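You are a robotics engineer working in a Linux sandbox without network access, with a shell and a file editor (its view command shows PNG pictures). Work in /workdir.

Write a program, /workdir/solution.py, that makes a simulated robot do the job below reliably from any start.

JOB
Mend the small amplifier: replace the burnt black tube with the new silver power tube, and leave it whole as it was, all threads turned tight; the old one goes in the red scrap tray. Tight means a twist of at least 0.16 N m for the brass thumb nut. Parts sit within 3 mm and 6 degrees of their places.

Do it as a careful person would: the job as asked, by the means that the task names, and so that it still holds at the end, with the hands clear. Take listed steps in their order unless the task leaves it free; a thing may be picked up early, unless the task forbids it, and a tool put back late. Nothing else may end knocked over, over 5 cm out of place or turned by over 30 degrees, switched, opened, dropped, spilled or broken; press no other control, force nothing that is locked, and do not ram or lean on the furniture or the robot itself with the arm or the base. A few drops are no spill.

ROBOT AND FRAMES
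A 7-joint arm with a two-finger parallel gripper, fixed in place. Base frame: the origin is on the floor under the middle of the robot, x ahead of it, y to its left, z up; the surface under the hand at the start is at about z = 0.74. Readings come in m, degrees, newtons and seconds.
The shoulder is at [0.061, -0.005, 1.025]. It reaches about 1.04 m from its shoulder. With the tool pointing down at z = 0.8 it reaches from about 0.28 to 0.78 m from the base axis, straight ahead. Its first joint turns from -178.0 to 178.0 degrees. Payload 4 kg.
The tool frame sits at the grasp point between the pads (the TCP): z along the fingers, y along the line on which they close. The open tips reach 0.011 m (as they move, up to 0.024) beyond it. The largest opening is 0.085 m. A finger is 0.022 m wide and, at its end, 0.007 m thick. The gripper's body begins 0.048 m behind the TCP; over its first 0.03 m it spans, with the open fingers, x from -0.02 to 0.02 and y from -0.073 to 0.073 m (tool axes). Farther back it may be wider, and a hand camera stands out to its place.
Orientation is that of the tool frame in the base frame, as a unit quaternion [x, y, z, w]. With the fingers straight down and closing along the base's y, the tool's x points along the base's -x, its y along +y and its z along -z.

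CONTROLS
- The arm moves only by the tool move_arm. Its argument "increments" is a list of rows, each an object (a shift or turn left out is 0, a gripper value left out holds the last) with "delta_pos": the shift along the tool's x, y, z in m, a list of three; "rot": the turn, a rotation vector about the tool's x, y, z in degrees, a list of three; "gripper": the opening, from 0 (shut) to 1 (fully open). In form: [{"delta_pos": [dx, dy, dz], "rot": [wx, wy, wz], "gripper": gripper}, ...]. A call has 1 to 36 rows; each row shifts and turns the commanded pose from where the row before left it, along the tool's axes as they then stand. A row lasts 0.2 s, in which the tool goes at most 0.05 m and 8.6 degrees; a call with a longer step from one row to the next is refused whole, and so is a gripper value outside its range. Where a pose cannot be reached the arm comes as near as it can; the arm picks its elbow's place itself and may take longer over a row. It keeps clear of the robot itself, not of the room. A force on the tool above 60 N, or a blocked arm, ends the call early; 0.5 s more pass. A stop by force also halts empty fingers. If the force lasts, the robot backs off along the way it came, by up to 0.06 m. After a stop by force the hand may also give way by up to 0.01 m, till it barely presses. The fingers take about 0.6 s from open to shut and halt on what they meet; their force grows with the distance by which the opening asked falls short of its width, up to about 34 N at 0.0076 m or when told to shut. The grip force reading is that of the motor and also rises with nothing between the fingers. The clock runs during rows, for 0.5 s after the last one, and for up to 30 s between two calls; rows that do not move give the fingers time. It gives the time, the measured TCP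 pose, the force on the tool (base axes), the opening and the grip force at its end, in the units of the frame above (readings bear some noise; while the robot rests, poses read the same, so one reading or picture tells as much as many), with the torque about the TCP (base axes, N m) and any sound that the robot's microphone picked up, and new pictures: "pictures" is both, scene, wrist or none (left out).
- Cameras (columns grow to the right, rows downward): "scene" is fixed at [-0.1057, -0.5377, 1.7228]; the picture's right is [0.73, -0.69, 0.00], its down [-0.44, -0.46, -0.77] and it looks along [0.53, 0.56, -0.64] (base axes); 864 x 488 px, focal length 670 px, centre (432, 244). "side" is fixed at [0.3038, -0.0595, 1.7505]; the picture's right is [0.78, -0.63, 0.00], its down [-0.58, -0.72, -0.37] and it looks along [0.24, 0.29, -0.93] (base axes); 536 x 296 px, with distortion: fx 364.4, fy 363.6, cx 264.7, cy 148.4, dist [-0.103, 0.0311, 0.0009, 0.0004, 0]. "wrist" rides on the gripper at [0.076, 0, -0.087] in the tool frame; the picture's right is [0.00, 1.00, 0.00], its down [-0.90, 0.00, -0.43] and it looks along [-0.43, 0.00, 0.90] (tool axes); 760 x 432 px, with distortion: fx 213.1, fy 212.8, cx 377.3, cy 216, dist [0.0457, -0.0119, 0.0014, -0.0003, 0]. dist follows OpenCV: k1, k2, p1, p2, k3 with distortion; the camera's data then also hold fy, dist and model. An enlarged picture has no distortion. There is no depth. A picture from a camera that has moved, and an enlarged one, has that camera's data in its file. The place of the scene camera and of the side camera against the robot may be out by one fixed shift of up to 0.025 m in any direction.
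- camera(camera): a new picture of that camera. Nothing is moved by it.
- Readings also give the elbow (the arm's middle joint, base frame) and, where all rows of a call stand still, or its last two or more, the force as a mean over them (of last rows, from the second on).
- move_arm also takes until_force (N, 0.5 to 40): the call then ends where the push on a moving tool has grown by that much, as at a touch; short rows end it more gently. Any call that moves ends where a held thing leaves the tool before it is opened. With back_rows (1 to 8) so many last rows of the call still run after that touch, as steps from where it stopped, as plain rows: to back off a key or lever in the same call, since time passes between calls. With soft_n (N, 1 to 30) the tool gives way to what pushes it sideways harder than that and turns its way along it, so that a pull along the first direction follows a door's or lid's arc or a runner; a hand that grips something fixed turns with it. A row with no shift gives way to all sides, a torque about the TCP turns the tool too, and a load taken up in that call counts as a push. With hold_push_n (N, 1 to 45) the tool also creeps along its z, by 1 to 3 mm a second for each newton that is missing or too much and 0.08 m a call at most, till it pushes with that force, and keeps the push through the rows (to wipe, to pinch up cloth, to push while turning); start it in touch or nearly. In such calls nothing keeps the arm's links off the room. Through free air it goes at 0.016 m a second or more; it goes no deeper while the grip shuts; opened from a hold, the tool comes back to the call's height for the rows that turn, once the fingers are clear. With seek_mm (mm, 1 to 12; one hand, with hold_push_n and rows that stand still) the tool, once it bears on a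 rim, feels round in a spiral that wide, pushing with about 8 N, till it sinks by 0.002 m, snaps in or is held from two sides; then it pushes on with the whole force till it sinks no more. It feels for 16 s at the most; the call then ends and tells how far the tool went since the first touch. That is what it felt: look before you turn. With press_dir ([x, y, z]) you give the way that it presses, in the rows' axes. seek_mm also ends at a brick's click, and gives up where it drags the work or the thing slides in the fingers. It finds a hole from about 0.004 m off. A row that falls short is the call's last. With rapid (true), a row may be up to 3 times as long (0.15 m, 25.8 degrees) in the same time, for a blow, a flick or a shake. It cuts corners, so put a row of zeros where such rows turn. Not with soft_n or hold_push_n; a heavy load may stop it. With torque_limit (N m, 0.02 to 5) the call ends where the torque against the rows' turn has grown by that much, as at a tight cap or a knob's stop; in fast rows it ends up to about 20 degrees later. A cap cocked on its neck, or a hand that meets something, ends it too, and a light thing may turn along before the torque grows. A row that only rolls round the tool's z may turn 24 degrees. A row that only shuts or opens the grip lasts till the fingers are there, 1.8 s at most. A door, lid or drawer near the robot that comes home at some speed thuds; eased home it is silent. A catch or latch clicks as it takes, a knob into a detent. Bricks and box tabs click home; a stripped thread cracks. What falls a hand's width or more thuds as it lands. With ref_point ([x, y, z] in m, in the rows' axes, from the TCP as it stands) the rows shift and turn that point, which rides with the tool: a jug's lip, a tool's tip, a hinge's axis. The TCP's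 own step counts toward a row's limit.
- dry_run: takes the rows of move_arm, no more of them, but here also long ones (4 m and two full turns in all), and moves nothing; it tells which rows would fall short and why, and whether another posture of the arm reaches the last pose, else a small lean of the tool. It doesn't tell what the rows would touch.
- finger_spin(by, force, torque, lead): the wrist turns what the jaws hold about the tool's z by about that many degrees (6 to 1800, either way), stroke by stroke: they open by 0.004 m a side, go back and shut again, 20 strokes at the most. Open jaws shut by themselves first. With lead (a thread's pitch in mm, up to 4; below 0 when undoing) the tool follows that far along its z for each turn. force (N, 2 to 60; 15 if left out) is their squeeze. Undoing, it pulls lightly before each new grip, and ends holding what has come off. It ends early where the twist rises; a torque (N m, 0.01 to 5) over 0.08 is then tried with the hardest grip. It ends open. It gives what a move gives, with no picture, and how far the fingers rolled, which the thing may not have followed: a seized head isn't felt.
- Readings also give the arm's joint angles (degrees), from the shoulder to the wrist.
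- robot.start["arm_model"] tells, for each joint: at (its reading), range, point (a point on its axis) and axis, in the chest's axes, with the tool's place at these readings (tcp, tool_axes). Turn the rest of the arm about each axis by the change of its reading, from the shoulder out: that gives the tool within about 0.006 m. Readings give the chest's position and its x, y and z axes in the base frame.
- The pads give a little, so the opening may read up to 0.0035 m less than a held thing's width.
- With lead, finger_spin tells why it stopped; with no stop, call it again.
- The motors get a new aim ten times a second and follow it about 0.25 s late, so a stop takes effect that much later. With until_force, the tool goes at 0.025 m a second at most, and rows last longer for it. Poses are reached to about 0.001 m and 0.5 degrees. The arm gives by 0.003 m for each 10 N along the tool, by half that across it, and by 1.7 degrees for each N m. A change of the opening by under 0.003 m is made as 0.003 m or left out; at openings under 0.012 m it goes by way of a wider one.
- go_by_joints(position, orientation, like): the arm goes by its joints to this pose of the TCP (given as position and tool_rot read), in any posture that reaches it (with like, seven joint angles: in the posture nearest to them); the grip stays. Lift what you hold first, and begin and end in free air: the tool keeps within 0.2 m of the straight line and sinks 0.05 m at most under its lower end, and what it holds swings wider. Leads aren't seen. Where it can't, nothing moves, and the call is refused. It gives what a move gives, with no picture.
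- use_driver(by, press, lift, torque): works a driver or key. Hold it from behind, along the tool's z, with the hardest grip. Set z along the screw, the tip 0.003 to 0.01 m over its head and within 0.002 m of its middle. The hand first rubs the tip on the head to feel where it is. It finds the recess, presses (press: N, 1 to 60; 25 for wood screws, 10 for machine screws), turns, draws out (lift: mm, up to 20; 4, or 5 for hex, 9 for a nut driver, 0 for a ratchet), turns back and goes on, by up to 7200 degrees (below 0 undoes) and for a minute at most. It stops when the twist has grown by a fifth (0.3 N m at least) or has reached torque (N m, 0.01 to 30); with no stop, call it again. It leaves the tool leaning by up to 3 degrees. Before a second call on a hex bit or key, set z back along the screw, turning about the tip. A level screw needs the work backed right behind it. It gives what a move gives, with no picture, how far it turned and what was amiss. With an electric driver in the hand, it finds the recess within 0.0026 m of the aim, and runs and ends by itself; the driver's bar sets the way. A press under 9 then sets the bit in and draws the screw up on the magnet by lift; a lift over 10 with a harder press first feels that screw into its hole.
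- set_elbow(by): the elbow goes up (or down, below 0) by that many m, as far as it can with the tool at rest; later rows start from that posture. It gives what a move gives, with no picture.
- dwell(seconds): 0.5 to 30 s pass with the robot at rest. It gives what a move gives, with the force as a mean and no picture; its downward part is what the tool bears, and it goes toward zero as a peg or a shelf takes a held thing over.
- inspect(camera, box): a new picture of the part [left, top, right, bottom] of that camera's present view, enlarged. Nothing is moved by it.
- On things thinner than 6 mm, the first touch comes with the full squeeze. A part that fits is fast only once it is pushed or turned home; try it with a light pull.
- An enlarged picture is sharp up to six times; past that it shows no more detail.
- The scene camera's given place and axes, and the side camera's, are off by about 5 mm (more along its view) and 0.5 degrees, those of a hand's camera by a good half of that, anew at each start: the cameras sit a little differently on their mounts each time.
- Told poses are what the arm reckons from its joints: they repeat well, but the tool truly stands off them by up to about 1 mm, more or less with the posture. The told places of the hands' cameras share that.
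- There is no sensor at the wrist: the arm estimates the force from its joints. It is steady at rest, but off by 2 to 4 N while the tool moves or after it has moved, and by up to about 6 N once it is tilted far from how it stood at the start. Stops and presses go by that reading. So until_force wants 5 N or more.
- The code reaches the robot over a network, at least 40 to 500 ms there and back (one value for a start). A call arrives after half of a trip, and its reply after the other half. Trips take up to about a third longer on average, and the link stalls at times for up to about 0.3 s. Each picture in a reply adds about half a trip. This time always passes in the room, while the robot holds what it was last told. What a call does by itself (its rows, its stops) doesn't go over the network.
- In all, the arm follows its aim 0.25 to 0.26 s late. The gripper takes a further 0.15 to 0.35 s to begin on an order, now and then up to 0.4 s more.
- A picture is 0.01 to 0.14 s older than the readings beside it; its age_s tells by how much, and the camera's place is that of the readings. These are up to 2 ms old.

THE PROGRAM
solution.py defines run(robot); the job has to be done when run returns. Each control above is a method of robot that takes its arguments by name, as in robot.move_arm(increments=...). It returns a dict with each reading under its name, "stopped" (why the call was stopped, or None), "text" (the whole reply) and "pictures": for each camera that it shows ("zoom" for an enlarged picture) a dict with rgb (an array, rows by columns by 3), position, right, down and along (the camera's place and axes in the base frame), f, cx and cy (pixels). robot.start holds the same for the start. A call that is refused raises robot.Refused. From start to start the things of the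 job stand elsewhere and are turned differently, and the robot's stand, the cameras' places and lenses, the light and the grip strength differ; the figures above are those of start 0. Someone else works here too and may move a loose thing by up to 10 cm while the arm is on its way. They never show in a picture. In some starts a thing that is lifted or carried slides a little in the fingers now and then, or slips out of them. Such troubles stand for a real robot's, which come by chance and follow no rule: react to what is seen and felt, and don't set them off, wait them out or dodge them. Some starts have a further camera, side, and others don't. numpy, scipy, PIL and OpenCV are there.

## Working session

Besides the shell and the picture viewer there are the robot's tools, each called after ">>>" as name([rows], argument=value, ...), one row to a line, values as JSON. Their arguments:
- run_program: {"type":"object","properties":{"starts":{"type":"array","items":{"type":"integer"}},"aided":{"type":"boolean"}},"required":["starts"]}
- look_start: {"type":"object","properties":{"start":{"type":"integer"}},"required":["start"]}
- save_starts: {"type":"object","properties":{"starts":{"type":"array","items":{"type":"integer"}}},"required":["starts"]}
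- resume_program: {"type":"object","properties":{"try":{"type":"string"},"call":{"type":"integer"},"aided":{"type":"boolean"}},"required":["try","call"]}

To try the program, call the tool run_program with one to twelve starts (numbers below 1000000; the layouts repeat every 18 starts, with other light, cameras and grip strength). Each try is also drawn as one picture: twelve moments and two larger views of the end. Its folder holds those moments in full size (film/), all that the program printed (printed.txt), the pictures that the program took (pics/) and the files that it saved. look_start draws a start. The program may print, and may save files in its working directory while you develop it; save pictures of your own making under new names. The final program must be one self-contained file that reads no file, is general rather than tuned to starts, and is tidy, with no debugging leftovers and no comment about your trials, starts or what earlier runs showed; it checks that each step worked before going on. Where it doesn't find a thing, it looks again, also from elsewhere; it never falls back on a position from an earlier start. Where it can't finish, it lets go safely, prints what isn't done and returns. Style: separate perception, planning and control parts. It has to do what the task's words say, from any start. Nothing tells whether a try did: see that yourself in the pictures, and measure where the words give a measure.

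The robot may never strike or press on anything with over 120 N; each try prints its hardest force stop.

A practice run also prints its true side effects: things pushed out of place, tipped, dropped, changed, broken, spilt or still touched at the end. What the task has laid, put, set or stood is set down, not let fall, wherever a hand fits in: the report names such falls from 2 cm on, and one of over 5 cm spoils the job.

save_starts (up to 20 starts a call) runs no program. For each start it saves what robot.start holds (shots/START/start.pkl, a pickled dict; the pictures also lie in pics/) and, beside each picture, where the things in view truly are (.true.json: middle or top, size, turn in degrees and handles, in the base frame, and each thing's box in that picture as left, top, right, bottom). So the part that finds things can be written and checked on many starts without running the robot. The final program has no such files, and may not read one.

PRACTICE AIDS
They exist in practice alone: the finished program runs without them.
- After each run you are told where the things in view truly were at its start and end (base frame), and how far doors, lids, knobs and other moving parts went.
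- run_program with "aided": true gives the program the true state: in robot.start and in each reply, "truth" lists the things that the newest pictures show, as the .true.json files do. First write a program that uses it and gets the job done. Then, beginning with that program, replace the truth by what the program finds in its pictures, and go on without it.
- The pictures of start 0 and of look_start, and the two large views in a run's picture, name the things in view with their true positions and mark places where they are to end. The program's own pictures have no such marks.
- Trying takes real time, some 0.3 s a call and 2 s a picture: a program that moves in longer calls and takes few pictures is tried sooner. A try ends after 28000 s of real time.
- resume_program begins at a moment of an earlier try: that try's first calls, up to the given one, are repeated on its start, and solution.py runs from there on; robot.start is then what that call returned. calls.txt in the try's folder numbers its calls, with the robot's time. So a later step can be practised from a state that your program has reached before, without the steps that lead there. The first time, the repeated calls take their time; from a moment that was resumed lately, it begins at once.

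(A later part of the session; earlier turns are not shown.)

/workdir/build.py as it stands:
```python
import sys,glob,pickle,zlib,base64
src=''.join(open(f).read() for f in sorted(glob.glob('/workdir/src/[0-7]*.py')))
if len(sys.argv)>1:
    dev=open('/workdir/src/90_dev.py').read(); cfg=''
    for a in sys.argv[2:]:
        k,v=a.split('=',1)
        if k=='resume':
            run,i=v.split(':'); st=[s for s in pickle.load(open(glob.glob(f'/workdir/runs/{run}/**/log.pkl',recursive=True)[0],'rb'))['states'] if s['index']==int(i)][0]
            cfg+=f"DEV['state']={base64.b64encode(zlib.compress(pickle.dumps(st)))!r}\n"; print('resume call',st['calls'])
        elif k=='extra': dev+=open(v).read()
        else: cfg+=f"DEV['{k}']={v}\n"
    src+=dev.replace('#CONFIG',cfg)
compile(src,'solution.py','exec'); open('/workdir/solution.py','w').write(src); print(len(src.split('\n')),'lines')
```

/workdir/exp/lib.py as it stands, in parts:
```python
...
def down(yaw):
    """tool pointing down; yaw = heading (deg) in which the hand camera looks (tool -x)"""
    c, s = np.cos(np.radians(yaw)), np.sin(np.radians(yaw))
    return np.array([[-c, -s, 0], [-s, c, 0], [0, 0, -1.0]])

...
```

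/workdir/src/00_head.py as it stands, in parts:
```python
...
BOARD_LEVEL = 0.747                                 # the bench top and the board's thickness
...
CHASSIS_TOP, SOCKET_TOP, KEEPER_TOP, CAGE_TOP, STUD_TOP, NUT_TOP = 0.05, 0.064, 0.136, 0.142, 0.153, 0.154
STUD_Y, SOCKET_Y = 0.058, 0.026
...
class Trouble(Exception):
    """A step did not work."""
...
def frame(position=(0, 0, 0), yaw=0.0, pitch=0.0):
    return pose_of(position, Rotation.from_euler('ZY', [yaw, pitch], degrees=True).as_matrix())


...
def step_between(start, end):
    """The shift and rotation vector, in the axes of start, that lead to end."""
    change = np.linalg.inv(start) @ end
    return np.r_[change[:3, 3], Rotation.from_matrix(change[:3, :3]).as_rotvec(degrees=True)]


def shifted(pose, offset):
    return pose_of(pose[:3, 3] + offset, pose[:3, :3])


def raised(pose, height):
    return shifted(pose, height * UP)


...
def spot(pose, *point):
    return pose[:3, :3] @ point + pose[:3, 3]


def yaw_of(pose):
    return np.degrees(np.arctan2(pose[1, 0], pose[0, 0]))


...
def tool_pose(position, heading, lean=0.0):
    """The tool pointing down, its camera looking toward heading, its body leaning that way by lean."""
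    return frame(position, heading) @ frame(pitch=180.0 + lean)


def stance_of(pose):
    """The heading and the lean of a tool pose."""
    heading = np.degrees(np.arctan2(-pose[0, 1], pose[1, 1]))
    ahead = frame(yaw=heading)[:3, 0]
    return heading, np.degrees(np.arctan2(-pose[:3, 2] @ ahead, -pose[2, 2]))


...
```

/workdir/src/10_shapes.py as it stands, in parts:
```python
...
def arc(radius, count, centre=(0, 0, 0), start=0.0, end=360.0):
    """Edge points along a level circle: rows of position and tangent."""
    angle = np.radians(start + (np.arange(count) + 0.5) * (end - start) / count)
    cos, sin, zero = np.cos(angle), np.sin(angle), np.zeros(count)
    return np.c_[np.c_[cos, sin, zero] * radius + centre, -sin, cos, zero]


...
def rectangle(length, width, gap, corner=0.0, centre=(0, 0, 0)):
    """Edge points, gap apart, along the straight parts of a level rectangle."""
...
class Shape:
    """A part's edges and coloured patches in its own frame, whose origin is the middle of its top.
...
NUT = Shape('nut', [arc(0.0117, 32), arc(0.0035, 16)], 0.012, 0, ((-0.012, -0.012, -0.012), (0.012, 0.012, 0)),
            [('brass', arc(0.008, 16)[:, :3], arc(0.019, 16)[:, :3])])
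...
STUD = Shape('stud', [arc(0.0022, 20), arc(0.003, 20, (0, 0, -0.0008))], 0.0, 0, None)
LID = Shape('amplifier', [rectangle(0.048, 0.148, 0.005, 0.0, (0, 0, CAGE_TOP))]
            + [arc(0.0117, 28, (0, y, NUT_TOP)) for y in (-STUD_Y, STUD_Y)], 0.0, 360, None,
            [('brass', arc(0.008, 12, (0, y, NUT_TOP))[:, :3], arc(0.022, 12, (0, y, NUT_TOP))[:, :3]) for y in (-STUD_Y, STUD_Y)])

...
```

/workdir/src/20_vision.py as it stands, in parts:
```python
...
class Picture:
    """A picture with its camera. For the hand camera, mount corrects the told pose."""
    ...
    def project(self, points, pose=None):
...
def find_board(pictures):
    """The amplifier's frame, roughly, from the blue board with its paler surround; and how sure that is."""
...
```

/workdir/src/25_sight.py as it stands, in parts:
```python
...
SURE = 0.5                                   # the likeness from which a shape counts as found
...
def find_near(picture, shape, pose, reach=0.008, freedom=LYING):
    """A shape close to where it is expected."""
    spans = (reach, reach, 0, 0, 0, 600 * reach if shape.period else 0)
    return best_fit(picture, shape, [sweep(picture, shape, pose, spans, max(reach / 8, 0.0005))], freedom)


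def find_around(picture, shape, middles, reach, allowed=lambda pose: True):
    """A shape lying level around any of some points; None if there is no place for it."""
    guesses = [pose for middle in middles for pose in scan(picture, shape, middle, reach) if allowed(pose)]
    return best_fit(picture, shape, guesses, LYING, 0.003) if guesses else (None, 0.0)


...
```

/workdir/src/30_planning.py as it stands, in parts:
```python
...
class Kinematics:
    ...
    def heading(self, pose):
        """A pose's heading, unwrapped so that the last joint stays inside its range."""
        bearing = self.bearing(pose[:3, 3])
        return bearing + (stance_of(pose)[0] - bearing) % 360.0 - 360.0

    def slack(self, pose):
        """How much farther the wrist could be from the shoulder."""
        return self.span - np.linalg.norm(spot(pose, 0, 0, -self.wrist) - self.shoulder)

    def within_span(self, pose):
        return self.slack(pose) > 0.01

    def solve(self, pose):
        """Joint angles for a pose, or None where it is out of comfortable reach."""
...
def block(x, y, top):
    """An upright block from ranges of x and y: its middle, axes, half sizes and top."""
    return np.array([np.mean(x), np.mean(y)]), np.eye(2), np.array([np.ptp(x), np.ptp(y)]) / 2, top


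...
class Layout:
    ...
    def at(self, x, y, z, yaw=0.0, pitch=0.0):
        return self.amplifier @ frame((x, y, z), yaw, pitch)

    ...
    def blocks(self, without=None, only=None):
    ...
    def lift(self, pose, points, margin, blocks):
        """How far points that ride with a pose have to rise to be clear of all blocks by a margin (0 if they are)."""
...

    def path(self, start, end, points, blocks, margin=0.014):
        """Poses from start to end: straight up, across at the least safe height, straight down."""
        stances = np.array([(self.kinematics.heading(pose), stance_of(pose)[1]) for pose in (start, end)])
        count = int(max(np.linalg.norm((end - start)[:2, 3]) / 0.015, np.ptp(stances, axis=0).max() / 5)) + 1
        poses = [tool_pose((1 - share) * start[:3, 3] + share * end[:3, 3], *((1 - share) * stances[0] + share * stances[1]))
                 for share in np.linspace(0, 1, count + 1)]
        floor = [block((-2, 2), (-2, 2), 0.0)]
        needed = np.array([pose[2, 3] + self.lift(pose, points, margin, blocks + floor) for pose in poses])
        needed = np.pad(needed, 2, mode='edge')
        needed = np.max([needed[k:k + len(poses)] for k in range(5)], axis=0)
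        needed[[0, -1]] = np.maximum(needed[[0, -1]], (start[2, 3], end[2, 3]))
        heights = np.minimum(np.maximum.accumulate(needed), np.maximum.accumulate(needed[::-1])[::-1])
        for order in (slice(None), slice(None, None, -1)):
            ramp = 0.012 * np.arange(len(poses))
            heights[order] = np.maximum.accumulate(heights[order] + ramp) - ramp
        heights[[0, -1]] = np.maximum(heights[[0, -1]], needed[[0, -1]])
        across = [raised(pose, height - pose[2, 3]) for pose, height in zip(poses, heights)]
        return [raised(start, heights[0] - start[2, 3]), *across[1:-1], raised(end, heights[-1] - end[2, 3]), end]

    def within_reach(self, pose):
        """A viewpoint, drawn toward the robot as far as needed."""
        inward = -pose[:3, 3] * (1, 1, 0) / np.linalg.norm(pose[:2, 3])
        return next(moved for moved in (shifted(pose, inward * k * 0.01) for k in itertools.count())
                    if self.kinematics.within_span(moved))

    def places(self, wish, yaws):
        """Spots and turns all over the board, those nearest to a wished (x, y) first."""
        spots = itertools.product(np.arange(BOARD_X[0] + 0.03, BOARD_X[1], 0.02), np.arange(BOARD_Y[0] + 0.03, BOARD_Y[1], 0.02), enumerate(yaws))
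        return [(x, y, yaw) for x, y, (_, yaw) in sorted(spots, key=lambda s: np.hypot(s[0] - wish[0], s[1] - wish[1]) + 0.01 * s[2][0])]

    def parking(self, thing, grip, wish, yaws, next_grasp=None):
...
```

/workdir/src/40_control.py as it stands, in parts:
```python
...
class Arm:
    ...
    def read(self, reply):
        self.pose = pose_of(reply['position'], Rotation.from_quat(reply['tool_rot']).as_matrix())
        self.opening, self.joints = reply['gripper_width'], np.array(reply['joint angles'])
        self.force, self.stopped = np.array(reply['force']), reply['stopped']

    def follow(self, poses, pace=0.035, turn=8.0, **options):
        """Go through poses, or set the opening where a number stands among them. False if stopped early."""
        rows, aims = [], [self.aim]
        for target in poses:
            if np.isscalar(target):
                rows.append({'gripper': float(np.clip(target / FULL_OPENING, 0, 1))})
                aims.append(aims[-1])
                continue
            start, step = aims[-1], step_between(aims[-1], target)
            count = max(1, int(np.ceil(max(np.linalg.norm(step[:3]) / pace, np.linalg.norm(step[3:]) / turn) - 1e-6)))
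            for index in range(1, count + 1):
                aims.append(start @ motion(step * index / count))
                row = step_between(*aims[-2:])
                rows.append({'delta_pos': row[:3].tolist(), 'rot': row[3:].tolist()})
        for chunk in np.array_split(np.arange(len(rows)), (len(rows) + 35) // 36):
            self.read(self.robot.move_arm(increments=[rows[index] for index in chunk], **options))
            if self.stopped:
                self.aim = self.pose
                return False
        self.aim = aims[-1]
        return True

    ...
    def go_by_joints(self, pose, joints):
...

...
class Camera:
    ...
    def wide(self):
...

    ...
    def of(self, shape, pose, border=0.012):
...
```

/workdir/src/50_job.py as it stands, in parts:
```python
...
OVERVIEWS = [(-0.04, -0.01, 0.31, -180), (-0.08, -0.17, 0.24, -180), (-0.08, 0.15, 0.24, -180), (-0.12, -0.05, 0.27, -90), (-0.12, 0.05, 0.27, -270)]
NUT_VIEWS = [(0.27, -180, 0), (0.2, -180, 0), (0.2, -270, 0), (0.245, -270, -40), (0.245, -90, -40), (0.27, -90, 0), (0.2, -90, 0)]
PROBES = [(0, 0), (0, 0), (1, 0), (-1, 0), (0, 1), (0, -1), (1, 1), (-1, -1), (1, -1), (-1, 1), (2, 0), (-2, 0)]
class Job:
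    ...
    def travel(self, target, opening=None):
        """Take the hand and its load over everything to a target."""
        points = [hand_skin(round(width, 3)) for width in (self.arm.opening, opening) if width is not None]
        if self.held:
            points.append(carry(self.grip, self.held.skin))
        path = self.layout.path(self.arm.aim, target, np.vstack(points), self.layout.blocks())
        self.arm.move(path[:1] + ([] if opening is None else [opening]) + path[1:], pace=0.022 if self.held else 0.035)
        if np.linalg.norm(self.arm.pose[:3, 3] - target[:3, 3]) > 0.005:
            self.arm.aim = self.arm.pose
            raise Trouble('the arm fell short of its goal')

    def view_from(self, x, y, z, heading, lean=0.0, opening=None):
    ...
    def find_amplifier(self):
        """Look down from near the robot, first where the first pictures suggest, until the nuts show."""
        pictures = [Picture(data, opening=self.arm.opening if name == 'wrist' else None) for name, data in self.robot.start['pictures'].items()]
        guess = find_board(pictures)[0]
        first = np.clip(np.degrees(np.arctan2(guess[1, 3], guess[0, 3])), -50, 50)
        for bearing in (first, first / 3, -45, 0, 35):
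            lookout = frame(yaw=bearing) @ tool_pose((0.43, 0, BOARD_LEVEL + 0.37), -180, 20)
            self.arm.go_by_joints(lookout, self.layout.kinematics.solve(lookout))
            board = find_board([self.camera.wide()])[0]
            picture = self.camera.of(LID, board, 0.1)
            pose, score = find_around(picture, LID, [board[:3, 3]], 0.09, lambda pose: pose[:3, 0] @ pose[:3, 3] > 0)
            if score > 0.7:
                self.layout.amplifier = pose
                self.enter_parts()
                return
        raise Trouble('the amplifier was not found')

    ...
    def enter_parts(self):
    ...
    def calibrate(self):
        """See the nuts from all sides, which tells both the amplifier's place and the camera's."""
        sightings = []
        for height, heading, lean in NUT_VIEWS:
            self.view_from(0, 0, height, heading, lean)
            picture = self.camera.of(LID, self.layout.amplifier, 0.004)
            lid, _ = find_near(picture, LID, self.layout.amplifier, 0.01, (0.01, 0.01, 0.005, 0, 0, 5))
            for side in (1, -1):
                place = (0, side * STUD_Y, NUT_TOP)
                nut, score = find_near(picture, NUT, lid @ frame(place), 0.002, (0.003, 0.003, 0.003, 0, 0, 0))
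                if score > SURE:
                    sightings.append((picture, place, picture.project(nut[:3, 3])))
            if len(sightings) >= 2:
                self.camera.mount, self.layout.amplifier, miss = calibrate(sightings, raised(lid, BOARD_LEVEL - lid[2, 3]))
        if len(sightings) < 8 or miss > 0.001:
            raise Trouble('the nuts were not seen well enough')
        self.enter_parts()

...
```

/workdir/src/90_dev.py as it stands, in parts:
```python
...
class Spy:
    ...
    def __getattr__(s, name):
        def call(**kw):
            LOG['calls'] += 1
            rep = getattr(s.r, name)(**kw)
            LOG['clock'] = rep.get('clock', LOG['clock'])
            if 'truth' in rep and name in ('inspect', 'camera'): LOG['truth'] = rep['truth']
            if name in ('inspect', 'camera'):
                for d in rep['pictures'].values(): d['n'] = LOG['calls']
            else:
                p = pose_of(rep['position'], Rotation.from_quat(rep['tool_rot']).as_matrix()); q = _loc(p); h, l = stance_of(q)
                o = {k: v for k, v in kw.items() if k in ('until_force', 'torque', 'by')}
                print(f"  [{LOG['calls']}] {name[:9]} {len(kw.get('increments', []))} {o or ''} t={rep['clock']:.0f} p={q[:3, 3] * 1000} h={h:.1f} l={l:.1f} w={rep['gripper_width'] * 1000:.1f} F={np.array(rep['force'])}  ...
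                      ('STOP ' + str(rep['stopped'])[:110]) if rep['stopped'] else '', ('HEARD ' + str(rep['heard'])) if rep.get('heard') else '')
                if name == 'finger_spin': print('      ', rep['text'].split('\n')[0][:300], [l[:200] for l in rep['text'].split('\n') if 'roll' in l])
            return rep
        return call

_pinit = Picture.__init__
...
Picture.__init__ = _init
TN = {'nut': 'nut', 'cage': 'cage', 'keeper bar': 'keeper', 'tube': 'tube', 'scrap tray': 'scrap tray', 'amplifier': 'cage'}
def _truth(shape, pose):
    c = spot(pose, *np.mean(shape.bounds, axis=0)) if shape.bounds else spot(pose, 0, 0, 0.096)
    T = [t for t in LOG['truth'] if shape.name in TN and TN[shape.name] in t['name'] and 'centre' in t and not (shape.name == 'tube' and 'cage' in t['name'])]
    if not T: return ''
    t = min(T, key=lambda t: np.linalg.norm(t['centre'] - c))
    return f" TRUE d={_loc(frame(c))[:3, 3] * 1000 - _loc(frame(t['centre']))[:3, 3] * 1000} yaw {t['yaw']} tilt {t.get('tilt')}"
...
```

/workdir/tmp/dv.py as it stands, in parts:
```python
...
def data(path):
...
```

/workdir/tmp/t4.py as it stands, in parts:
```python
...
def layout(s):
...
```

```bash
cd /workdir; for s in 0 1; do grep -v '^ *$' runs/009_start$s/printed.txt | cut -c1-260; done; grep -v '^ *$' runs/009_start9/printed.txt | cut -c1-240 | head -20
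```

```text
== 0 find the amplifier (after call 0)
  [1] go_by_joi 0  t=9 p=[ 398.4  161.2 1117.1] h=-157.9 l=20.2 w=85.3 F=[ 1.7 -2.5 -1.1] Tz=0.25 j=[ 25  -6   0 102   1  63  -4]  
    <3> find_around amplifier s=1.41 [588.4 225.1 747.9] yaw 0.2 el 0.0 TRUE d=[5.4 0.1 0.9] yaw -90.0 tilt 0 cpu 1.6
== 1 measure the amplifier (after call 3)
  [4] move_arm 16  t=15 p=[ -0.4  -0.8 269.3] h=179.9 l=-0.1 w=85.3 F=[ 0.8 -1.4  0.2] Tz=0.05 j=[ 24  38   2  56  -1  85 -21]  
    <5> find_near amplifier s=1.41 [-0.7 -1.6  2.8] yaw 0.0 el 0.0 moved [-0.7 -1.6  2.8  0.   0.   0. ] TRUE d=[ 4.7 -1.5  3.8] yaw -90.0 tilt 0 cpu 0.6
    <5> find_near nut s=1.40 [ -0.5  56.2 157.9] yaw 0.0 el 0.0 moved [ 0.2 -0.2  1.   0.   0.   0. ] TRUE d=[ 4.7 -1.7  4.8] yaw -90.0 tilt 0 cpu 0.1
    <5> find_near nut s=1.36 [ -2.  -60.6 153.9] yaw 0.0 el 0.0 moved [-1.3 -1.  -2.9  0.   0.   0. ] TRUE d=[ 3.6 -2.5  0.8] yaw -90.0 tilt 0 cpu 0.0
    calib 2 [-0.  -1.4  3.2  0.8 -0.  -0. ] [587.8 223.5 747.4] 0.24 miss 0.05
  [6] move_arm 5  t=18 p=[ -0.9  -0.9 200.2] h=179.9 l=-0.0 w=85.3 F=[ 0.5 -1.1  2.5] Tz=0.02 j=[ 24  40   2  66  -1  73 -21]  
    <7> find_near amplifier s=1.32 [-0.2 -0.2 -0.1] yaw 0.0 el 0.0 moved [-0.2 -0.2 -0.1  0.   0.   0. ] TRUE d=[ 4.6 -1.7  0.3] yaw -90.0 tilt 0 cpu 0.6
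    <7> find_near nut s=1.38 [ -0.1  57.7 154.4] yaw 0.0 el 0.0 moved [ 0.1 -0.1  0.5  0.   0.   0. ] TRUE d=[ 4.4 -1.8  0.8] yaw -90.0 tilt 0 cpu 0.1
    <7> find_near nut s=1.37 [ -1.4 -59.  152.3] yaw 0.0 el 0.0 moved [-1.2 -0.9 -1.7  0.   0.   0. ] TRUE d=[ 3.6 -2.6 -1.4] yaw -90.0 tilt 0 cpu 0.0
    calib 4 [-0.  -1.5  3.6 -1.1  1.   0.5] [587.1 223.  747.4] 0.17 miss 0.06
  [8] move_arm 21  t=24 p=[  0.4  -0.5 199.3] h=90.0 l=-0.1 w=85.3 F=[ 0.4 -2.3 -0.6] Tz=0.04 j=[  35   41   25   67  -17   75 -101]  
    <9> find_near amplifier s=1.37 [-4.3 -1.3  0.1] yaw 0.0 el 0.0 moved [-4.3 -1.3  0.1  0.   0.   0. ] TRUE d=[-0.3 -3.2  0.5] yaw -90.0 tilt 0 cpu 0.9
    <9> find_near nut s=1.42 [ -4.3  55.8 155.1] yaw 0.0 el 0.0 moved [ 0.1 -0.9  0.9  0.   0.  -0. ] TRUE d=[-0.4 -4.1  1.4] yaw -90.0 tilt 0 cpu 0.0
    <9> find_near nut s=1.39 [ -4.3 -59.  152.1] yaw 0.0 el 0.0 moved [-0.   0.2 -2.1  0.   0.  -0. ] TRUE d=[-0.1 -3.  -1.5] yaw -90.0 tilt 0 cpu 0.0
    calib 6 [-1.4  1.   4.9 -1.1  0.7  0.7] [584.3 224.6 747.3] 0.16 miss 0.07
  [10] move_arm 11  t=28 p=[  0.6  -0.8 244.3] h=89.8 l=-39.8 w=85.3 F=[ 0.  -2.  -0.2] Tz=-0.02 j=[  8  35   9  80 -48  72 -71]  
    <11> find_near amplifier s=1.32 [-0.3 -0.1 -0.5] yaw -0.1 el 0.0 moved [-0.3 -0.1 -0.5  0.   0.  -0.1] TRUE d=[ 1.  -0.6 -0.1] yaw -90.0 tilt 0 cpu 0.9
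    <11> find_near nut s=1.31 [ -0.3  57.8 153.7] yaw -0.1 el 0.0 moved [-0.  -0.   0.2  0.   0.   0. ] TRUE d=[ 0.9 -0.6  0. ] yaw -90.0 tilt 0 cpu 0.1
    <11> find_near nut s=1.38 [ -0.5 -57.7 153.1] yaw -0.1 el 0.0 moved [-0.1  0.4 -0.4  0.   0.   0. ] TRUE d=[ 1.  -0.1 -0.6] yaw -90.0 tilt 0 cpu 0.0
    calib 8 [-1.8  0.8  5.1 -1.4  1.7 -1. ] [584.3 224.6 747.1] 0.32 miss 0.1
  [12] move_arm 20  t=33 p=[  1.1  -0.6 244.9] h=142.3 l=-40.1 w=85.3 F=[ 0.6 -1.6  0.2] Tz=-0.17 j=[  3  66 -30  21  -7 117 -62]  
  [13] move_arm 19  t=34 p=[ -0.4  -0.9 244.7] h=143.0 l=-40.0 w=85.3 F=[ 0.5 -1.4  1.1] Tz=-0.12 j=[  2  67 -39  21   0 117 -63]  
    <14> find_near amplifier s=1.22 [ 0.5  0.4 -0.2] yaw -0.0 el 0.0 moved [ 0.5  0.4 -0.2  0.   0.  -0. ] TRUE d=[ 1.7 -0.  -0.1] yaw -90.0 tilt 0 cpu 0.9
    <14> find_near nut s=1.18 [ -0.7  59.6 153. ] yaw -0.0 el 0.0 moved [-1.2  1.2 -0.8  0.   0.  -0. ] TRUE d=[ 0.2  1.2 -0.9] yaw -90.0 tilt 0 cpu 0.1
    <14> find_near nut s=1.38 [  0.1 -57.6 153.7] yaw -0.0 el 0.0 moved [-0.3 -0.  -0.1  0.   0.  -0. ] TRUE d=[ 1.7 -0.1 -0.2] yaw -90.0 tilt 0 cpu 0.0
    calib 10 [-1.4  1.   5.2 -1.   0.4  0.8] [584.2 224.7 747.1] 0.13 miss 0.15
  [15] move_arm 11  t=38 p=[ -0.1  -0.7 269.1] h=143.4 l=0.0 w=85.3 F=[-0.2 -1.8 -0.2] Tz=-0.07 j=[  9  41 -32  57  20  86 -72]  
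    <16> find_near amplifier s=1.37 [-0.1  0.  -0.5] yaw -0.1 el 0.0 moved [-0.1  0.  -0.5  0.   0.  -0.1] TRUE d=[ 1.1 -0.3 -0.5] yaw -90.0 tilt 0 cpu 1.0
    <16> find_near nut s=1.40 [  0.2  57.7 154.4] yaw -0.1 el 0.0 moved [ 0.2 -0.4  1.   0.   0.  -0. ] TRUE d=[ 1.2 -0.6  0.5] yaw -90.0 tilt 0 cpu 0.1
    <16> find_near nut s=1.40 [ -1.  -58.2 150.6] yaw -0.1 el 0.0 moved [-0.9 -0.3 -2.9  0.   0.  -0. ] TRUE d=[ 0.3 -0.5 -3.3] yaw -90.0 tilt 0 cpu 0.0
    calib 12 [-1.4  0.9  5.1 -1.2  0.4  0.8] [584.2 224.7 747. ] 0.12 miss 0.14
  [17] move_arm 5  t=41 p=[ -0.   -1.  199.4] h=143.4 l=0.0 w=85.3 F=[ 1.1 -1.3  1.4] Tz=0.14 j=[  8  43 -30  66  21  75 -73]  
    <18> find_near amplifier s=1.33 [ 0.1 -0.1 -0.4] yaw 0.0 el 0.0 moved [ 0.1 -0.1 -0.4  0.   0.   0. ] TRUE d=[ 1.3 -0.4 -0.3] yaw -90.0 tilt 0 cpu 1.0
    <18> find_near nut s=1.41 [  0.1  57.7 154.2] yaw 0.0 el 0.0 moved [ 0.1 -0.2  0.5  0.   0.  -0. ] TRUE d=[ 1.2 -0.6  0.2] yaw -90.0 tilt 0 cpu 0.0
    <18> find_near nut s=1.39 [ -1.1 -58.3 151.5] yaw 0.0 el 0.0 moved [-1.2 -0.3 -2.1  0.   0.  -0. ] TRUE d=[ 0.2 -0.7 -2.4] yaw -90.0 tilt 0 cpu 0.0
    calib 14 [-1.4  1.   5.1 -1.   0.4  0.8] [584.2 224.7 747.1] 0.12 miss 0.12
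== 2 find the tray and the new tube (after call 18)
  [19] move_arm 22  t=48 p=[ 15.5  38.1 309.5] h=53.3 l=0.0 w=85.3 F=[ 2.5 -3.   1.7] Tz=0.07 j=[  21   43  -12   40    8   96 -156]  
find the tray and the new tube: the arm fell short of its goal
  [20] dwell 0  t=50 p=[ 15.5  37.9 309.6] h=53.4 l=0.0 w=85.3 F=[ 2.3 -3.1  1.8] Tz=0.07 j=[  21   43  -12   40    8   96 -156]  
  [21] move_arm 29  t=56 p=[-39.8 -10.4 309.9] h=179.9 l=-0.1 w=85.3 F=[ 1.2 -0.2 -0.2] Tz=-0.06 j=[  3  36 -40  61  22  89 -39]  
    <22> find_around scrap tray s=1.47 [-136.8  -63.9   29.4] yaw 134.7 el 0.0 TRUE d=[ 4.5  0.5 -0.6] yaw 135.0 tilt 0 cpu 3.1
    <22> find_around tube stand s=1.36 [ -89.4 -189.6   14. ] yaw -0.1 el 0.0 cpu 0.3
    <22> find_around tube s=1.18 [ -98.1 -258.6   16.2] yaw 158.8 el 0.0 TRUE d=[ 4.1 -0.6  0.3] yaw 160.0 tilt 92 cpu 6.0
SUMMARY ['2:the arm fell short of its goal'] t 56.0 calls 22 burnt None
== 0 find the amplifier (after call 0)
  [1] go_by_joi 0  t=7 p=[ 356.6  239.9 1116.8] h=-145.8 l=20.0 w=85.1 F=[ 2.3  1.4 -2. ] Tz=0.0 j=[ 44  -5   3 101   2  63  -7]  
    <3> find_around amplifier s=1.06 [575.4 395.4 748.2] yaw 46.6 el 0.0 TRUE d=[4.4 0.4 1.2] yaw -45.0 tilt 0 cpu 1.7
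== 1 measure the amplifier (after call 3)
  [4] move_arm 20  t=14 p=[  0.   -0.7 270.2] h=179.6 l=-0.0 w=85.1 F=[ 4.1  1.6 -1.3] Tz=-0.01 j=[ 38  53   3  26  -3 100   9]  
    <5> find_near amplifier s=1.34 [-0.1  2.7 -2.3] yaw -2.0 el 0.0 moved [-0.1  2.7 -2.3  0.   0.  -2. ] TRUE d=[ 3.2 -0.2 -1.1] yaw -45.0 tilt 0 cpu 0.8
    <5> find_near nut s=1.40 [  1.9  60.7 152.4] yaw -2.0 el 0.0 moved [-0.  -0.   0.6  0.   0.  -0. ] TRUE d=[ 3.6 -0.3 -0.4] yaw -45.0 tilt 0 cpu 0.1
    <5> find_near nut s=1.38 [ -3.5 -56.1 148.9] yaw -2.0 el 0.0 moved [-1.4 -0.9 -2.9  0.   0.  -0. ] TRUE d=[ 1.4 -1.1 -3.9] yaw -45.0 tilt 0 cpu 0.0
    calib 2 [ 0.   0.2 -0.5 -0.1 -0.  -0. ] [573.3 397.1 746.9] 44.59 miss 0.01
  [6] move_arm 5  t=17 p=[ -0.2  -0.5 201.3] h=179.8 l=0.1 w=85.1 F=[-0.5  2.6  0.8] Tz=-0.03 j=[38 52  3 41 -2 86  7]  
    <7> find_near amplifier s=1.18 [-0.7 -0.3 -0.6] yaw 0.0 el 0.0 moved [-0.7 -0.3 -0.6  0.   0.   0. ] TRUE d=[ 2.4 -0.4 -0.6] yaw -45.0 tilt 0 cpu 0.6
    <7> find_near nut s=1.34 [ -1.1  57.8 153.3] yaw 0.0 el 0.0 moved [-0.4  0.1 -0.1  0.   0.  -0. ] TRUE d=[ 2.4 -0.3 -0.7] yaw -45.0 tilt 0 cpu 0.1
    <7> find_near nut s=1.39 [ -2.3 -59.3 151.5] yaw 0.0 el 0.0 moved [-1.7 -0.9 -2.   0.   0.  -0. ] TRUE d=[ 0.4 -1.4 -2.6] yaw -45.0 tilt 0 cpu 0.0
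    calib 4 [-0.6  0.3 -0.  -5.   1.2  0.5] [571.7 395.5 747. ] 44.5 miss 0.13
  [8] move_arm 21  t=23 p=[  0.2  -1.  200. ] h=90.0 l=0.1 w=85.1 F=[1.1 0.6 0.7] Tz=0.02 j=[ 43  52  19  42 -15  86 -76]  
    <9> find_near amplifier s=1.35 [-1.3 -0.2 -0.1] yaw 0.2 el 0.0 moved [-1.3 -0.2 -0.1  0.   0.   0.2] TRUE d=[-0.4 -0.3 -0.1] yaw -45.0 tilt 0 cpu 0.6
    <9> find_near nut s=1.40 [ -1.3  58.2 153.5] yaw 0.2 el 0.0 moved [ 0.1  0.4 -0.4  0.   0.   0. ] TRUE d=[ 0.   0.1 -0.5] yaw -45.0 tilt 0 cpu 0.0
    <9> find_near nut s=1.41 [ -1. -58. 152.] yaw 0.2 el 0.0 moved [ 0.   0.1 -1.9  0.   0.   0. ] TRUE d=[-0.7 -0.2 -2. ] yaw -45.0 tilt 0 cpu 0.0
    calib 6 [-0.8  1.   0.3 -5.   0.6  0.3] [570.9 395.3 747. ] 44.57 miss 0.12
  [10] move_arm 11  t=26 p=[-10.4   0.5 245.1] h=89.9 l=-40.0 w=85.1 F=[ 1.1  4.5 -1.2] Tz=0.29 j=[ 21  62   2  24 -39 107 -72]  
    <11> find_near amplifier s=1.29 [-0.5 -0.1 -0.2] yaw 0.3 el 0.0 moved [-0.5 -0.1 -0.2  0.   0.   0.3] TRUE d=[-0.4  0.2 -0.2] yaw -45.0 tilt 0 cpu 0.8
    <11> find_near nut s=1.21 [ -0.6  57.8 153.9] yaw 0.3 el 0.0 moved [ 0.2 -0.   0.1  0.   0.  -0. ] TRUE d=[-0.1  0.2 -0.1] yaw -45.0 tilt 0 cpu 0.1
    <11> find_near nut s=1.32 [ -0.1 -58.1 154.1] yaw 0.3 el 0.0 moved [ 0.1  0.   0.3  0.   0.  -0. ] TRUE d=[-0.4  0.2  0.1] yaw -45.0 tilt 0 cpu 0.0
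    calib 8 [-0.9  1.   0.4 -5.1  0.7 -2.1] [570.8 395.3 746.9] 44.85 miss 0.1
  [12] move_arm 20  t=29 p=[ -9.9   0.4 245.2] h=95.1 l=-39.8 w=85.1 F=[ 2.   3.3 -0.1] Tz=0.23 j=[ 21  70   1   7 -40 117 -75]  
  [13] move_arm 19  t=30 p=[-10.    0.4 245.2] h=94.9 l=-39.8 w=85.1 F=[ 2.   3.2 -0.1] Tz=0.23 j=[ 21  70   1   7 -40 117 -75]  
measure the amplifier: the arm fell short of its goal
  [14] dwell 0  t=32 p=[-10.    0.4 245.2] h=94.9 l=-39.7 w=85.1 F=[ 2.   3.2 -0.1] Tz=0.23 j=[ 21  70   1   7 -40 117 -75]  
  [15] move_arm 20  t=33 p=[-10.5   0.9 247.9] h=94.9 l=-39.7 w=85.1 F=[2.2 3.6 0.2] Tz=0.31 j=[ 21  70   1   8 -40 117 -75]  
measure the amplifier: the arm fell short of its goal
  [16] dwell 0  t=34 p=[-10.5   0.9 247.7] h=94.9 l=-39.7 w=85.1 F=[2.2 3.6 0.1] Tz=0.3 j=[ 21  70   1   8 -40 117 -75]  
  [17] move_arm 20  t=36 p=[-11.    0.7 249.7] h=94.9 l=-39.8 w=85.1 F=[ 1.5  2.7 -1.3] Tz=0.13 j=[ 21  70   0   6 -40 117 -75]  
measure the amplifier: the arm fell short of its goal
  [18] dwell 0  t=37 p=[-10.9   0.6 249.8] h=94.9 l=-39.7 w=85.1 F=[ 1.5  2.7 -1.3] Tz=0.13 j=[ 21  70   0   6 -40 117 -75]  
  [19] move_arm 20  t=38 p=[-11.3   0.8 251.8] h=94.9 l=-39.8 w=85.1 F=[ 0.7  2.  -0.2] Tz=0.06 j=[ 21  70   0   6 -40 118 -76]  
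measure the amplifier: the arm fell short of its goal
  [20] dwell 0  t=40 p=[-11.3   0.8 251.9] h=94.9 l=-39.8 w=85.1 F=[ 0.7  1.9 -0.2] Tz=0.05 j=[ 21  70   0   6 -40 118 -76]  
SUMMARY ['1:the arm fell short of its goal', '1:the arm fell short of its goal', '1:the arm fell short of its goal', '1:the arm fell short of its goal', 'GAVE UP'] t 39.9 calls 20 burnt None
== 0 find the amplifier (after call 0)
  [1] go_by_joi 0  t=9 p=[ 427.4   44.8 1117. ] h=-174.0 l=20.0 w=85.3 F=[ 1.  -0.6 -0.3] Tz=-0.04 j=[  2  -6  -4 102   0  63   0]  
    <3> find_around amplifier s=-0.07 [562.7 123.3 747. ] yaw 84.5 el 0.0 TRUE d=[-70.3  48.3  -0. ] yaw -90.0 tilt 0 cpu 1.7
  [4] go_by_joi 0  t=13 p=[ 429.2   14.9 1117.3] h=-178.1 l=19.9 w=85.3 F=[ 0.  -0.4 -0.1] Tz=0.0 j=[  0  -6  -1 102   0  63   0]  
    <6> find_around amplifier s=-0.12 [556.7 111.4 747. ] yaw 89.7 el 0.0 TRUE d=[-76.3  36.4  -0. ] yaw -90.0 tilt 0 cpu 1.6
  [7] go_by_joi 0  t=19 p=[ 303.7 -303.9 1117.1] h=135.1 l=20.0 w=85.3 F=[-0.9 -0.9 -1.5] Tz=0.17 j=[-49  -3   4 100  -3  63   9]  
    <9> find_around amplifier s=0.00  cpu 1.8
  [10] go_by_joi 0  t=25 p=[ 430.2    0.7 1117.3] h=179.9 l=20.1 w=85.3 F=[-0.5 -0.4 -0.7] Tz=0.12 j=[ -3  -6  -2 102   0  63   0]  
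    <12> find_around amplifier s=0.24 [643.6  75.7 747. ] yaw -0.4 el 0.0 TRUE d=[10.6  0.7 -0. ] yaw -90.0 tilt 0 cpu 1.5
  [13] go_by_joi 0  t=30 p=[ 352.1  247.3 1117.2] h=-144.9 l=19.8 w=85.3 F=[ 0.5 -0.9  1.5] Tz=0.1 j=[ 38  -4  -3 101   2  63  -7]  
    <15> find_around amplifier s=0.00  cpu 2.4
find the amplifier: the amplifier was not found
  [16] dwell 0  t=35 p=[ 352.7  246.8 1117.2] h=-145.0 l=19.8 w=85.3 F=[ 0.6 -1.   1.5] Tz=0.1 j=[ 38  -4  -3 101   2  63  -7]  
  [17] go_by_joi 0  t=38 p=[ 427.2   44.4 1117.4] h=-174.0 l=19.9 w=85.3 F=[ 0.6 -0.1 -1.6] Tz=0.04 j=[  8  -6   1 102   0  63  -1]  
    <19> find_around amplifier s=-0.06 [562.8 123.5 747. ] yaw 84.9 el 0.0 TRUE d=[-70.2  48.5   0. ] yaw -90.0 tilt 0 cpu 1.9
  [20] go_by_joi 0  t=42 p=[ 429.4   14.5 1117.3] h=-178.0 l=19.8 w=85.3 F=[-0.5  0.4 -1.1] Tz=0.09 j=[  6  -6   3 102   0  63   0]  
    <22> find_around amplifier s=-0.09 [560. 115. 747.] yaw 90.6 el 0.0 TRUE d=[-73.  40.  -0.] yaw -90.0 tilt 0 cpu 2.0
  [23] go_by_joi 0  t=49 p=[ 303.7 -304.1 1116.4] h=134.9 l=19.8 w=85.3 F=[-2.1 -1.1 -0.3] Tz=0.29 j=[-53  -3   0 100  -3  63   9]  
    <25> find_around amplifier s=0.00  cpu 1.9
  [26] go_by_joi 0  t=55 p=[ 430.1    0.5 1117.4] h=-179.9 l=19.8 w=85.3 F=[-0.1 -0.9 -0.5] Tz=0.02 j=[ -1  -6  -1 102   0  63   0]  
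```

```bash
cd /workdir; ls runs/009_start9/pics | head -20; sed -n 10,16p runs/009_start0/calls.txt | cut -c1-400; python3 mont.py tmp/a.png 2 760 runs/009_start9/pics/00[0-9]_wrist.png runs/009_start9/pics/00[0-4]_zoom.png; cat mont.py
```

```text
000_scene.json
000_scene.png
000_side.json
000_side.png
000_wrist.json
000_wrist.png
003_wrist.json
003_wrist.png
004_zoom.json
004_zoom.png
006_wrist.json
006_wrist.png
007_zoom.json
007_zoom.png
010_wrist.json
010_wrist.png
011_zoom.json
011_zoom.png
014_wrist.json
014_wrist.png
10 27.7 s move_arm
11 27.8 s inspect
12 32.9 s move_arm
13 33.9 s move_arm
14 34.0 s inspect
15 38.0 s move_arm
16 38.2 s inspect
import sys, cv2, numpy as np
def mont(out, files, cols=2, w=864):
    ims=[]
    for f in files:
        im=cv2.imread(f)
        h=int(round(im.shape[0]*w/im.shape[1]))
        im=cv2.resize(im,(w,h),interpolation=cv2.INTER_AREA if w<im.shape[1] else cv2.INTER_CUBIC)
        cv2.putText(im,'/'.join(f.split('/')[-3:])[-45:],(4,14),cv2.FONT_HERSHEY_SIMPLEX,0.45,(0,255,255),1)
        ims.append(im)
    H=max(i.shape[0] for i in ims)
    ims=[np.pad(i,((0,H-i.shape[0]),(0,0),(0,0))) for i in ims]
    while len(ims)%cols: ims.append(np.zeros_like(ims[0]))
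    cv2.imwrite(out,np.vstack([np.hstack(ims[j:j+cols]) for j in range(0,len(ims),cols)]))
if __name__=='__main__':
    mont(sys.argv[1],sys.argv[4:],int(sys.argv[2]),int(sys.argv[3]))
```

View /workdir/tmp/a.png

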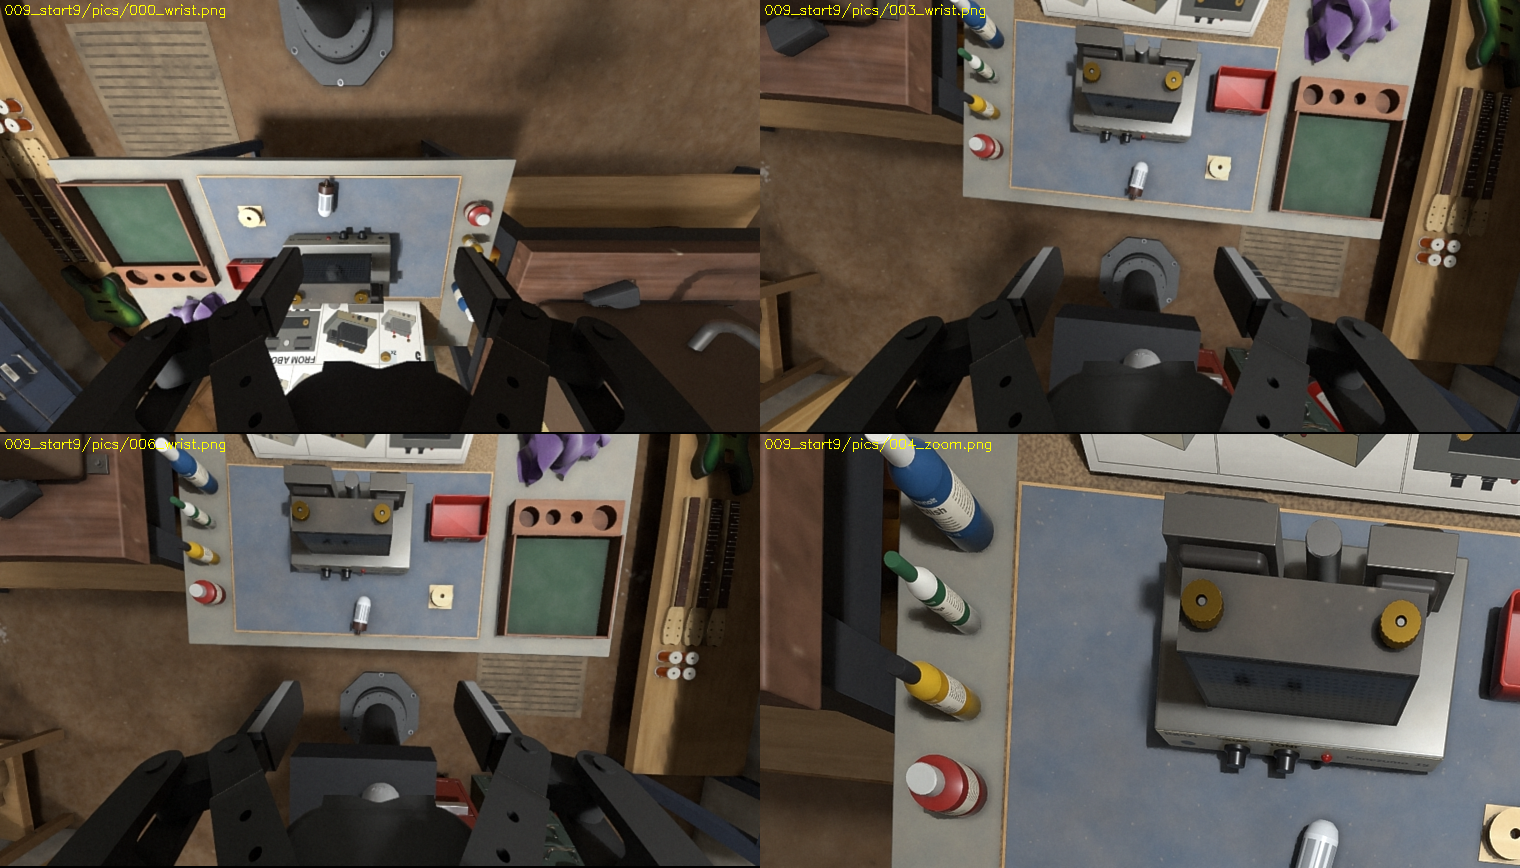

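```bash
cd /workdir; python3 - <<'E'
import re
def sub(f,a,b,n=1):
    s=open(f).read(); assert s.count(a)>=1,(f,a); open(f,'w').write(s.replace(a,b) if n==0 else s.replace(a,b,n))
open('tmp/ed.py','w').write('''def sub(f,a,b,n=1):
    f='/workdir/src/'+f; s=open(f).read(); assert s.count(a)>=1,(f,a); assert n==0 or s.count(a)==1,('many',f,a); open(f,'w').write(s.replace(a,b))
''')
exec(open('tmp/ed.py').read())
sub('10_shapes.py','''LID = Shape('amplifier', [rectangle(0.048, 0.148, 0.005, 0.0, (0, 0, CAGE_TOP))]
            + [arc(0.0117, 28, (0, y, NUT_TOP)) for y in (-STUD_Y, STUD_Y)], 0.0, 360, None,
            [('brass', arc(0.008, 12, (0, y, NUT_TOP))[:, :3], arc(0.022, 12, (0, y, NUT_TOP))[:, :3]) for y in (-STUD_Y, STUD_Y)])''',
'''LID = Shape('cage with its nuts', [rectangle(0.048, 0.148, 0.005, 0.0, (0, 0, CAGE_TOP - NUT_TOP))]
            + [arc(0.0117, 28, (0, y, 0)) for y in (-STUD_Y, STUD_Y)], NUT_TOP, 180, None,
            [('brass', arc(0.008, 12, (0, y, 0))[:, :3], arc(0.022, 12, (0, y, 0))[:, :3]) for y in (-STUD_Y, STUD_Y)])''')
sub('50_job.py','''            lookout = frame(yaw=bearing) @ tool_pose((0.43, 0, BOARD_LEVEL + 0.37), -180, 20)
            self.arm.go_by_joints(lookout, self.layout.kinematics.solve(lookout))
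            board = find_board([self.camera.wide()])[0]
            picture = self.camera.of(LID, board, 0.1)
            pose, score = find_around(picture, LID, [board[:3, 3]], 0.09, lambda pose: pose[:3, 0] @ pose[:3, 3] > 0)
            if score > 0.7:
                self.layout.amplifier = pose
                self.enter_parts()
                return
''','''            lookout = frame(yaw=bearing) @ tool_pose((0.47, 0, BOARD_LEVEL + 0.37), -180, 32)
            self.arm.go_by_joints(lookout, self.layout.kinematics.solve(lookout))
            rough, _ = find_around(self.camera.wide(), LID, [spot(frame(yaw=bearing), 0.6, 0, BOARD_LEVEL + NUT_TOP)], 0.25)
            lid, score = find_near(self.camera.of(LID, rough, 0.04), LID, rough)
            if score > 0.8:
                away = lid[:3, 0] @ lid[:3, 3] > 0
                self.layout.amplifier = frame((*lid[:2, 3], BOARD_LEVEL), yaw_of(lid) + (0 if away else 180))
                self.enter_parts()
                return
''')
sub('50_job.py','''            picture = self.camera.of(LID, self.layout.amplifier, 0.004)
            lid, _ = find_near(picture, LID, self.layout.amplifier, 0.01, (0.01, 0.01, 0.005, 0, 0, 5))
            for side in (1, -1):
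                place = (0, side * STUD_Y, NUT_TOP)
                nut, score = find_near(picture, NUT, lid @ frame(place), 0.002, (0.003, 0.003, 0.003, 0, 0, 0))
                if score > SURE:
                    sightings.append((picture, place, picture.project(nut[:3, 3])))
            if len(sightings) >= 2:
                self.camera.mount, self.layout.amplifier, miss = calibrate(sightings, raised(lid, BOARD_LEVEL - lid[2, 3]))
''','''            lid = self.layout.at(0, 0, NUT_TOP)
            picture = self.camera.of(LID, lid, 0.004)
            lid, _ = find_near(picture, LID, lid, 0.01, (0.01, 0.01, 0.005, 0, 0, 5))
            for side in (1, -1):
                nut, score = find_near(picture, NUT, lid @ frame((0, side * STUD_Y, 0)), 0.002, (0.003, 0.003, 0.003, 0, 0, 0))
                if score > SURE:
                    sightings.append((picture, (0, side * STUD_Y, NUT_TOP), picture.project(nut[:3, 3])))
            if len(sightings) >= 2:
                self.camera.mount, self.layout.amplifier, miss = calibrate(sightings, raised(lid, BOARD_LEVEL - lid[2, 3]))
''')
sub('50_job.py','''NUT_VIEWS = [(0.27, -180, 0), (0.2, -180, 0), (0.2, -270, 0), (0.245, -270, -40), (0.245, -90, -40), (0.27, -90, 0), (0.2, -90, 0)]''',
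'''NUT_VIEWS = [(0.26, -180, 0), (0.2, -180, 0), (0.2, -270, 0), (0.245, -270, -40), (0.26, -90, 0), (0.245, -90, -40), (0.2, -90, 0)]''')
sub('50_job.py','''        if np.linalg.norm(self.arm.pose[:3, 3] - target[:3, 3]) > 0.005:
            self.arm.aim = self.arm.pose
            raise Trouble('the arm fell short of its goal')
''','')
sub('40_control.py','''            if self.stopped:
                self.aim = self.pose
''','''            miss = step_between(aims[chunk[-1] + 1], self.pose)
            if not self.stopped and (np.linalg.norm(miss[:3]) > 0.012 or np.linalg.norm(miss[3:]) > 5):
                self.stopped = 'it fell short'
            if self.stopped:
                self.aim = self.pose
''')
s=open('src/30_planning.py').read()
a=s.index('    def path(self'); b=s.index('    def places(self')
s=s[:a]+'''    def path(self, start, end, points, blocks, margin=0.014):
        """Poses from start to end: straight up, across at the least safe height, straight down."""
        stances = np.array([(self.kinematics.heading(pose), stance_of(pose)[1]) for pose in (start, end)])
        count = int(max(np.linalg.norm((end - start)[:2, 3]) / 0.015, np.ptp(stances, axis=0).max() / 5)) + 1
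        poses = [tool_pose((1 - share) * start[:3, 3] + share * end[:3, 3], *((1 - share) * stances[0] + share * stances[1]))
                 for share in np.linspace(0, 1, count + 1)]
        poses[0], poses[-1] = start, end
        for _ in range(3):
            poses = self.arched(poses, points, blocks + [block((-2, 2), (-2, 2), 0.0)], margin)
            if all(self.kinematics.within_span(pose) for pose in poses[1:-1]):
                break
            poses[1:-1] = [self.within_reach(pose) for pose in poses[1:-1]]
        return [*poses, end]

    def arched(self, poses, points, blocks, margin):
        """Poses raised into one smooth arch that clears all blocks."""
        needed = np.pad([pose[2, 3] + self.lift(pose, points, margin, blocks) for pose in poses], 2, mode='edge')
        needed = np.max([needed[k:k + len(poses)] for k in range(5)], axis=0)
        heights = np.minimum(np.maximum.accumulate(needed), np.maximum.accumulate(needed[::-1])[::-1])
        ramp = 0.012 * np.arange(len(poses))
        for order in (slice(None), slice(None, None, -1)):
            heights[order] = np.maximum.accumulate(heights[order] + ramp) - ramp
        return [raised(pose, height - pose[2, 3]) for pose, height in zip(poses, heights)]

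    def within_reach(self, pose):
        """A pose drawn toward the robot as far as needed."""
        inward = -pose[:3, 3] * (1, 1, 0) / np.linalg.norm(pose[:2, 3])
        return shifted(pose, inward * next((d for d in np.arange(0, 0.4, 0.004) if self.kinematics.slack(shifted(pose, inward * d)) > 0.013), 0))

'''+s[b:]
open('src/30_planning.py','w').write(s)
sub('90_dev.py',"'amplifier': 'cage'}","'cage with its nuts': 'cage'}")
sub('90_dev.py',"else spot(pose, 0, 0, 0.096)","else spot(pose, 0, 0, 0.096 - NUT_TOP)")
sub('90_dev.py',"""                if name == 'finger_spin':""","""                for l in rep['text'].split('\\n'):
                    if 'short' in l or 'reach' in l: print('      TEXT', l[:300])
                if name == 'finger_spin':""")
E
cat > tmp/t5.py <<'E'
exec(open('/workdir/tmp/dv.py').read())
for f in sorted(glob.glob('/workdir/runs/009_start*/pics/00[3-6]_wrist.png')):
    p=Picture(data(f),opening=0.085); b=np.degrees(np.arctan2(p.pose[1,3],p.pose[0,3])); t=time.time()
    r,s=find_around(p,LID,[spot(frame(yaw=b),0.6,0,BOARD_LEVEL+NUT_TOP)],0.25)
    print(f[-35:],r[:3,3],yaw_of(r),s,time.time()-t)
E
python3 tmp/t5.py; python3 build.py dev stop_after=2
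```

```text
/runs/009_start0/pics/003_wrist.png [0.59 0.23 0.9 ] 0.2276990389095901 1.3911840522232173 1.1358377933502197
/runs/009_start1/pics/003_wrist.png [0.58 0.4  0.9 ] 44.857311169128515 1.284163617174165 1.0749235153198242
runs/009_start15/pics/003_wrist.png [0.69 0.03 0.9 ] 0.12604846450893006 1.320607528970194 1.0745699405670166
/runs/009_start3/pics/003_wrist.png [0.46 0.36 0.9 ] 45.130153747457086 1.3280297624774726 1.121507167816162
/runs/009_start6/pics/003_wrist.png [ 0.54 -0.13  0.9 ] 0.2773888045362714 0.9188254560357481 1.4575514793395996
/runs/009_start9/pics/003_wrist.png [0.64 0.07 0.9 ] 0.395709211391648 1.3521259946773838 1.0911729335784912
/runs/009_start9/pics/006_wrist.png [0.64 0.07 0.9 ] 0.279180649574907 1.357838564136345 1.144956111907959
1502 lines
```

```bash
cd /workdir; python3 build.py dev; cat > tmp/lg.sh <<'E'
#!/bin/bash
# lg.sh RUN START FROM TO [width]
awk -v a="$3" -v b="$4" '/^== /{k=$2} k>=a && k<=b' /workdir/runs/$1_start$2/printed.txt | grep -v '^ *$' | sed -E 's/ +/ /g; s/\[ /[/g; s/move_arm/mv/; s/ cpu [0-9.]+//; s/find_//' | cut -c1-${5:-230}
E
chmod +x tmp/lg.sh
```

```text
1501 lines
```

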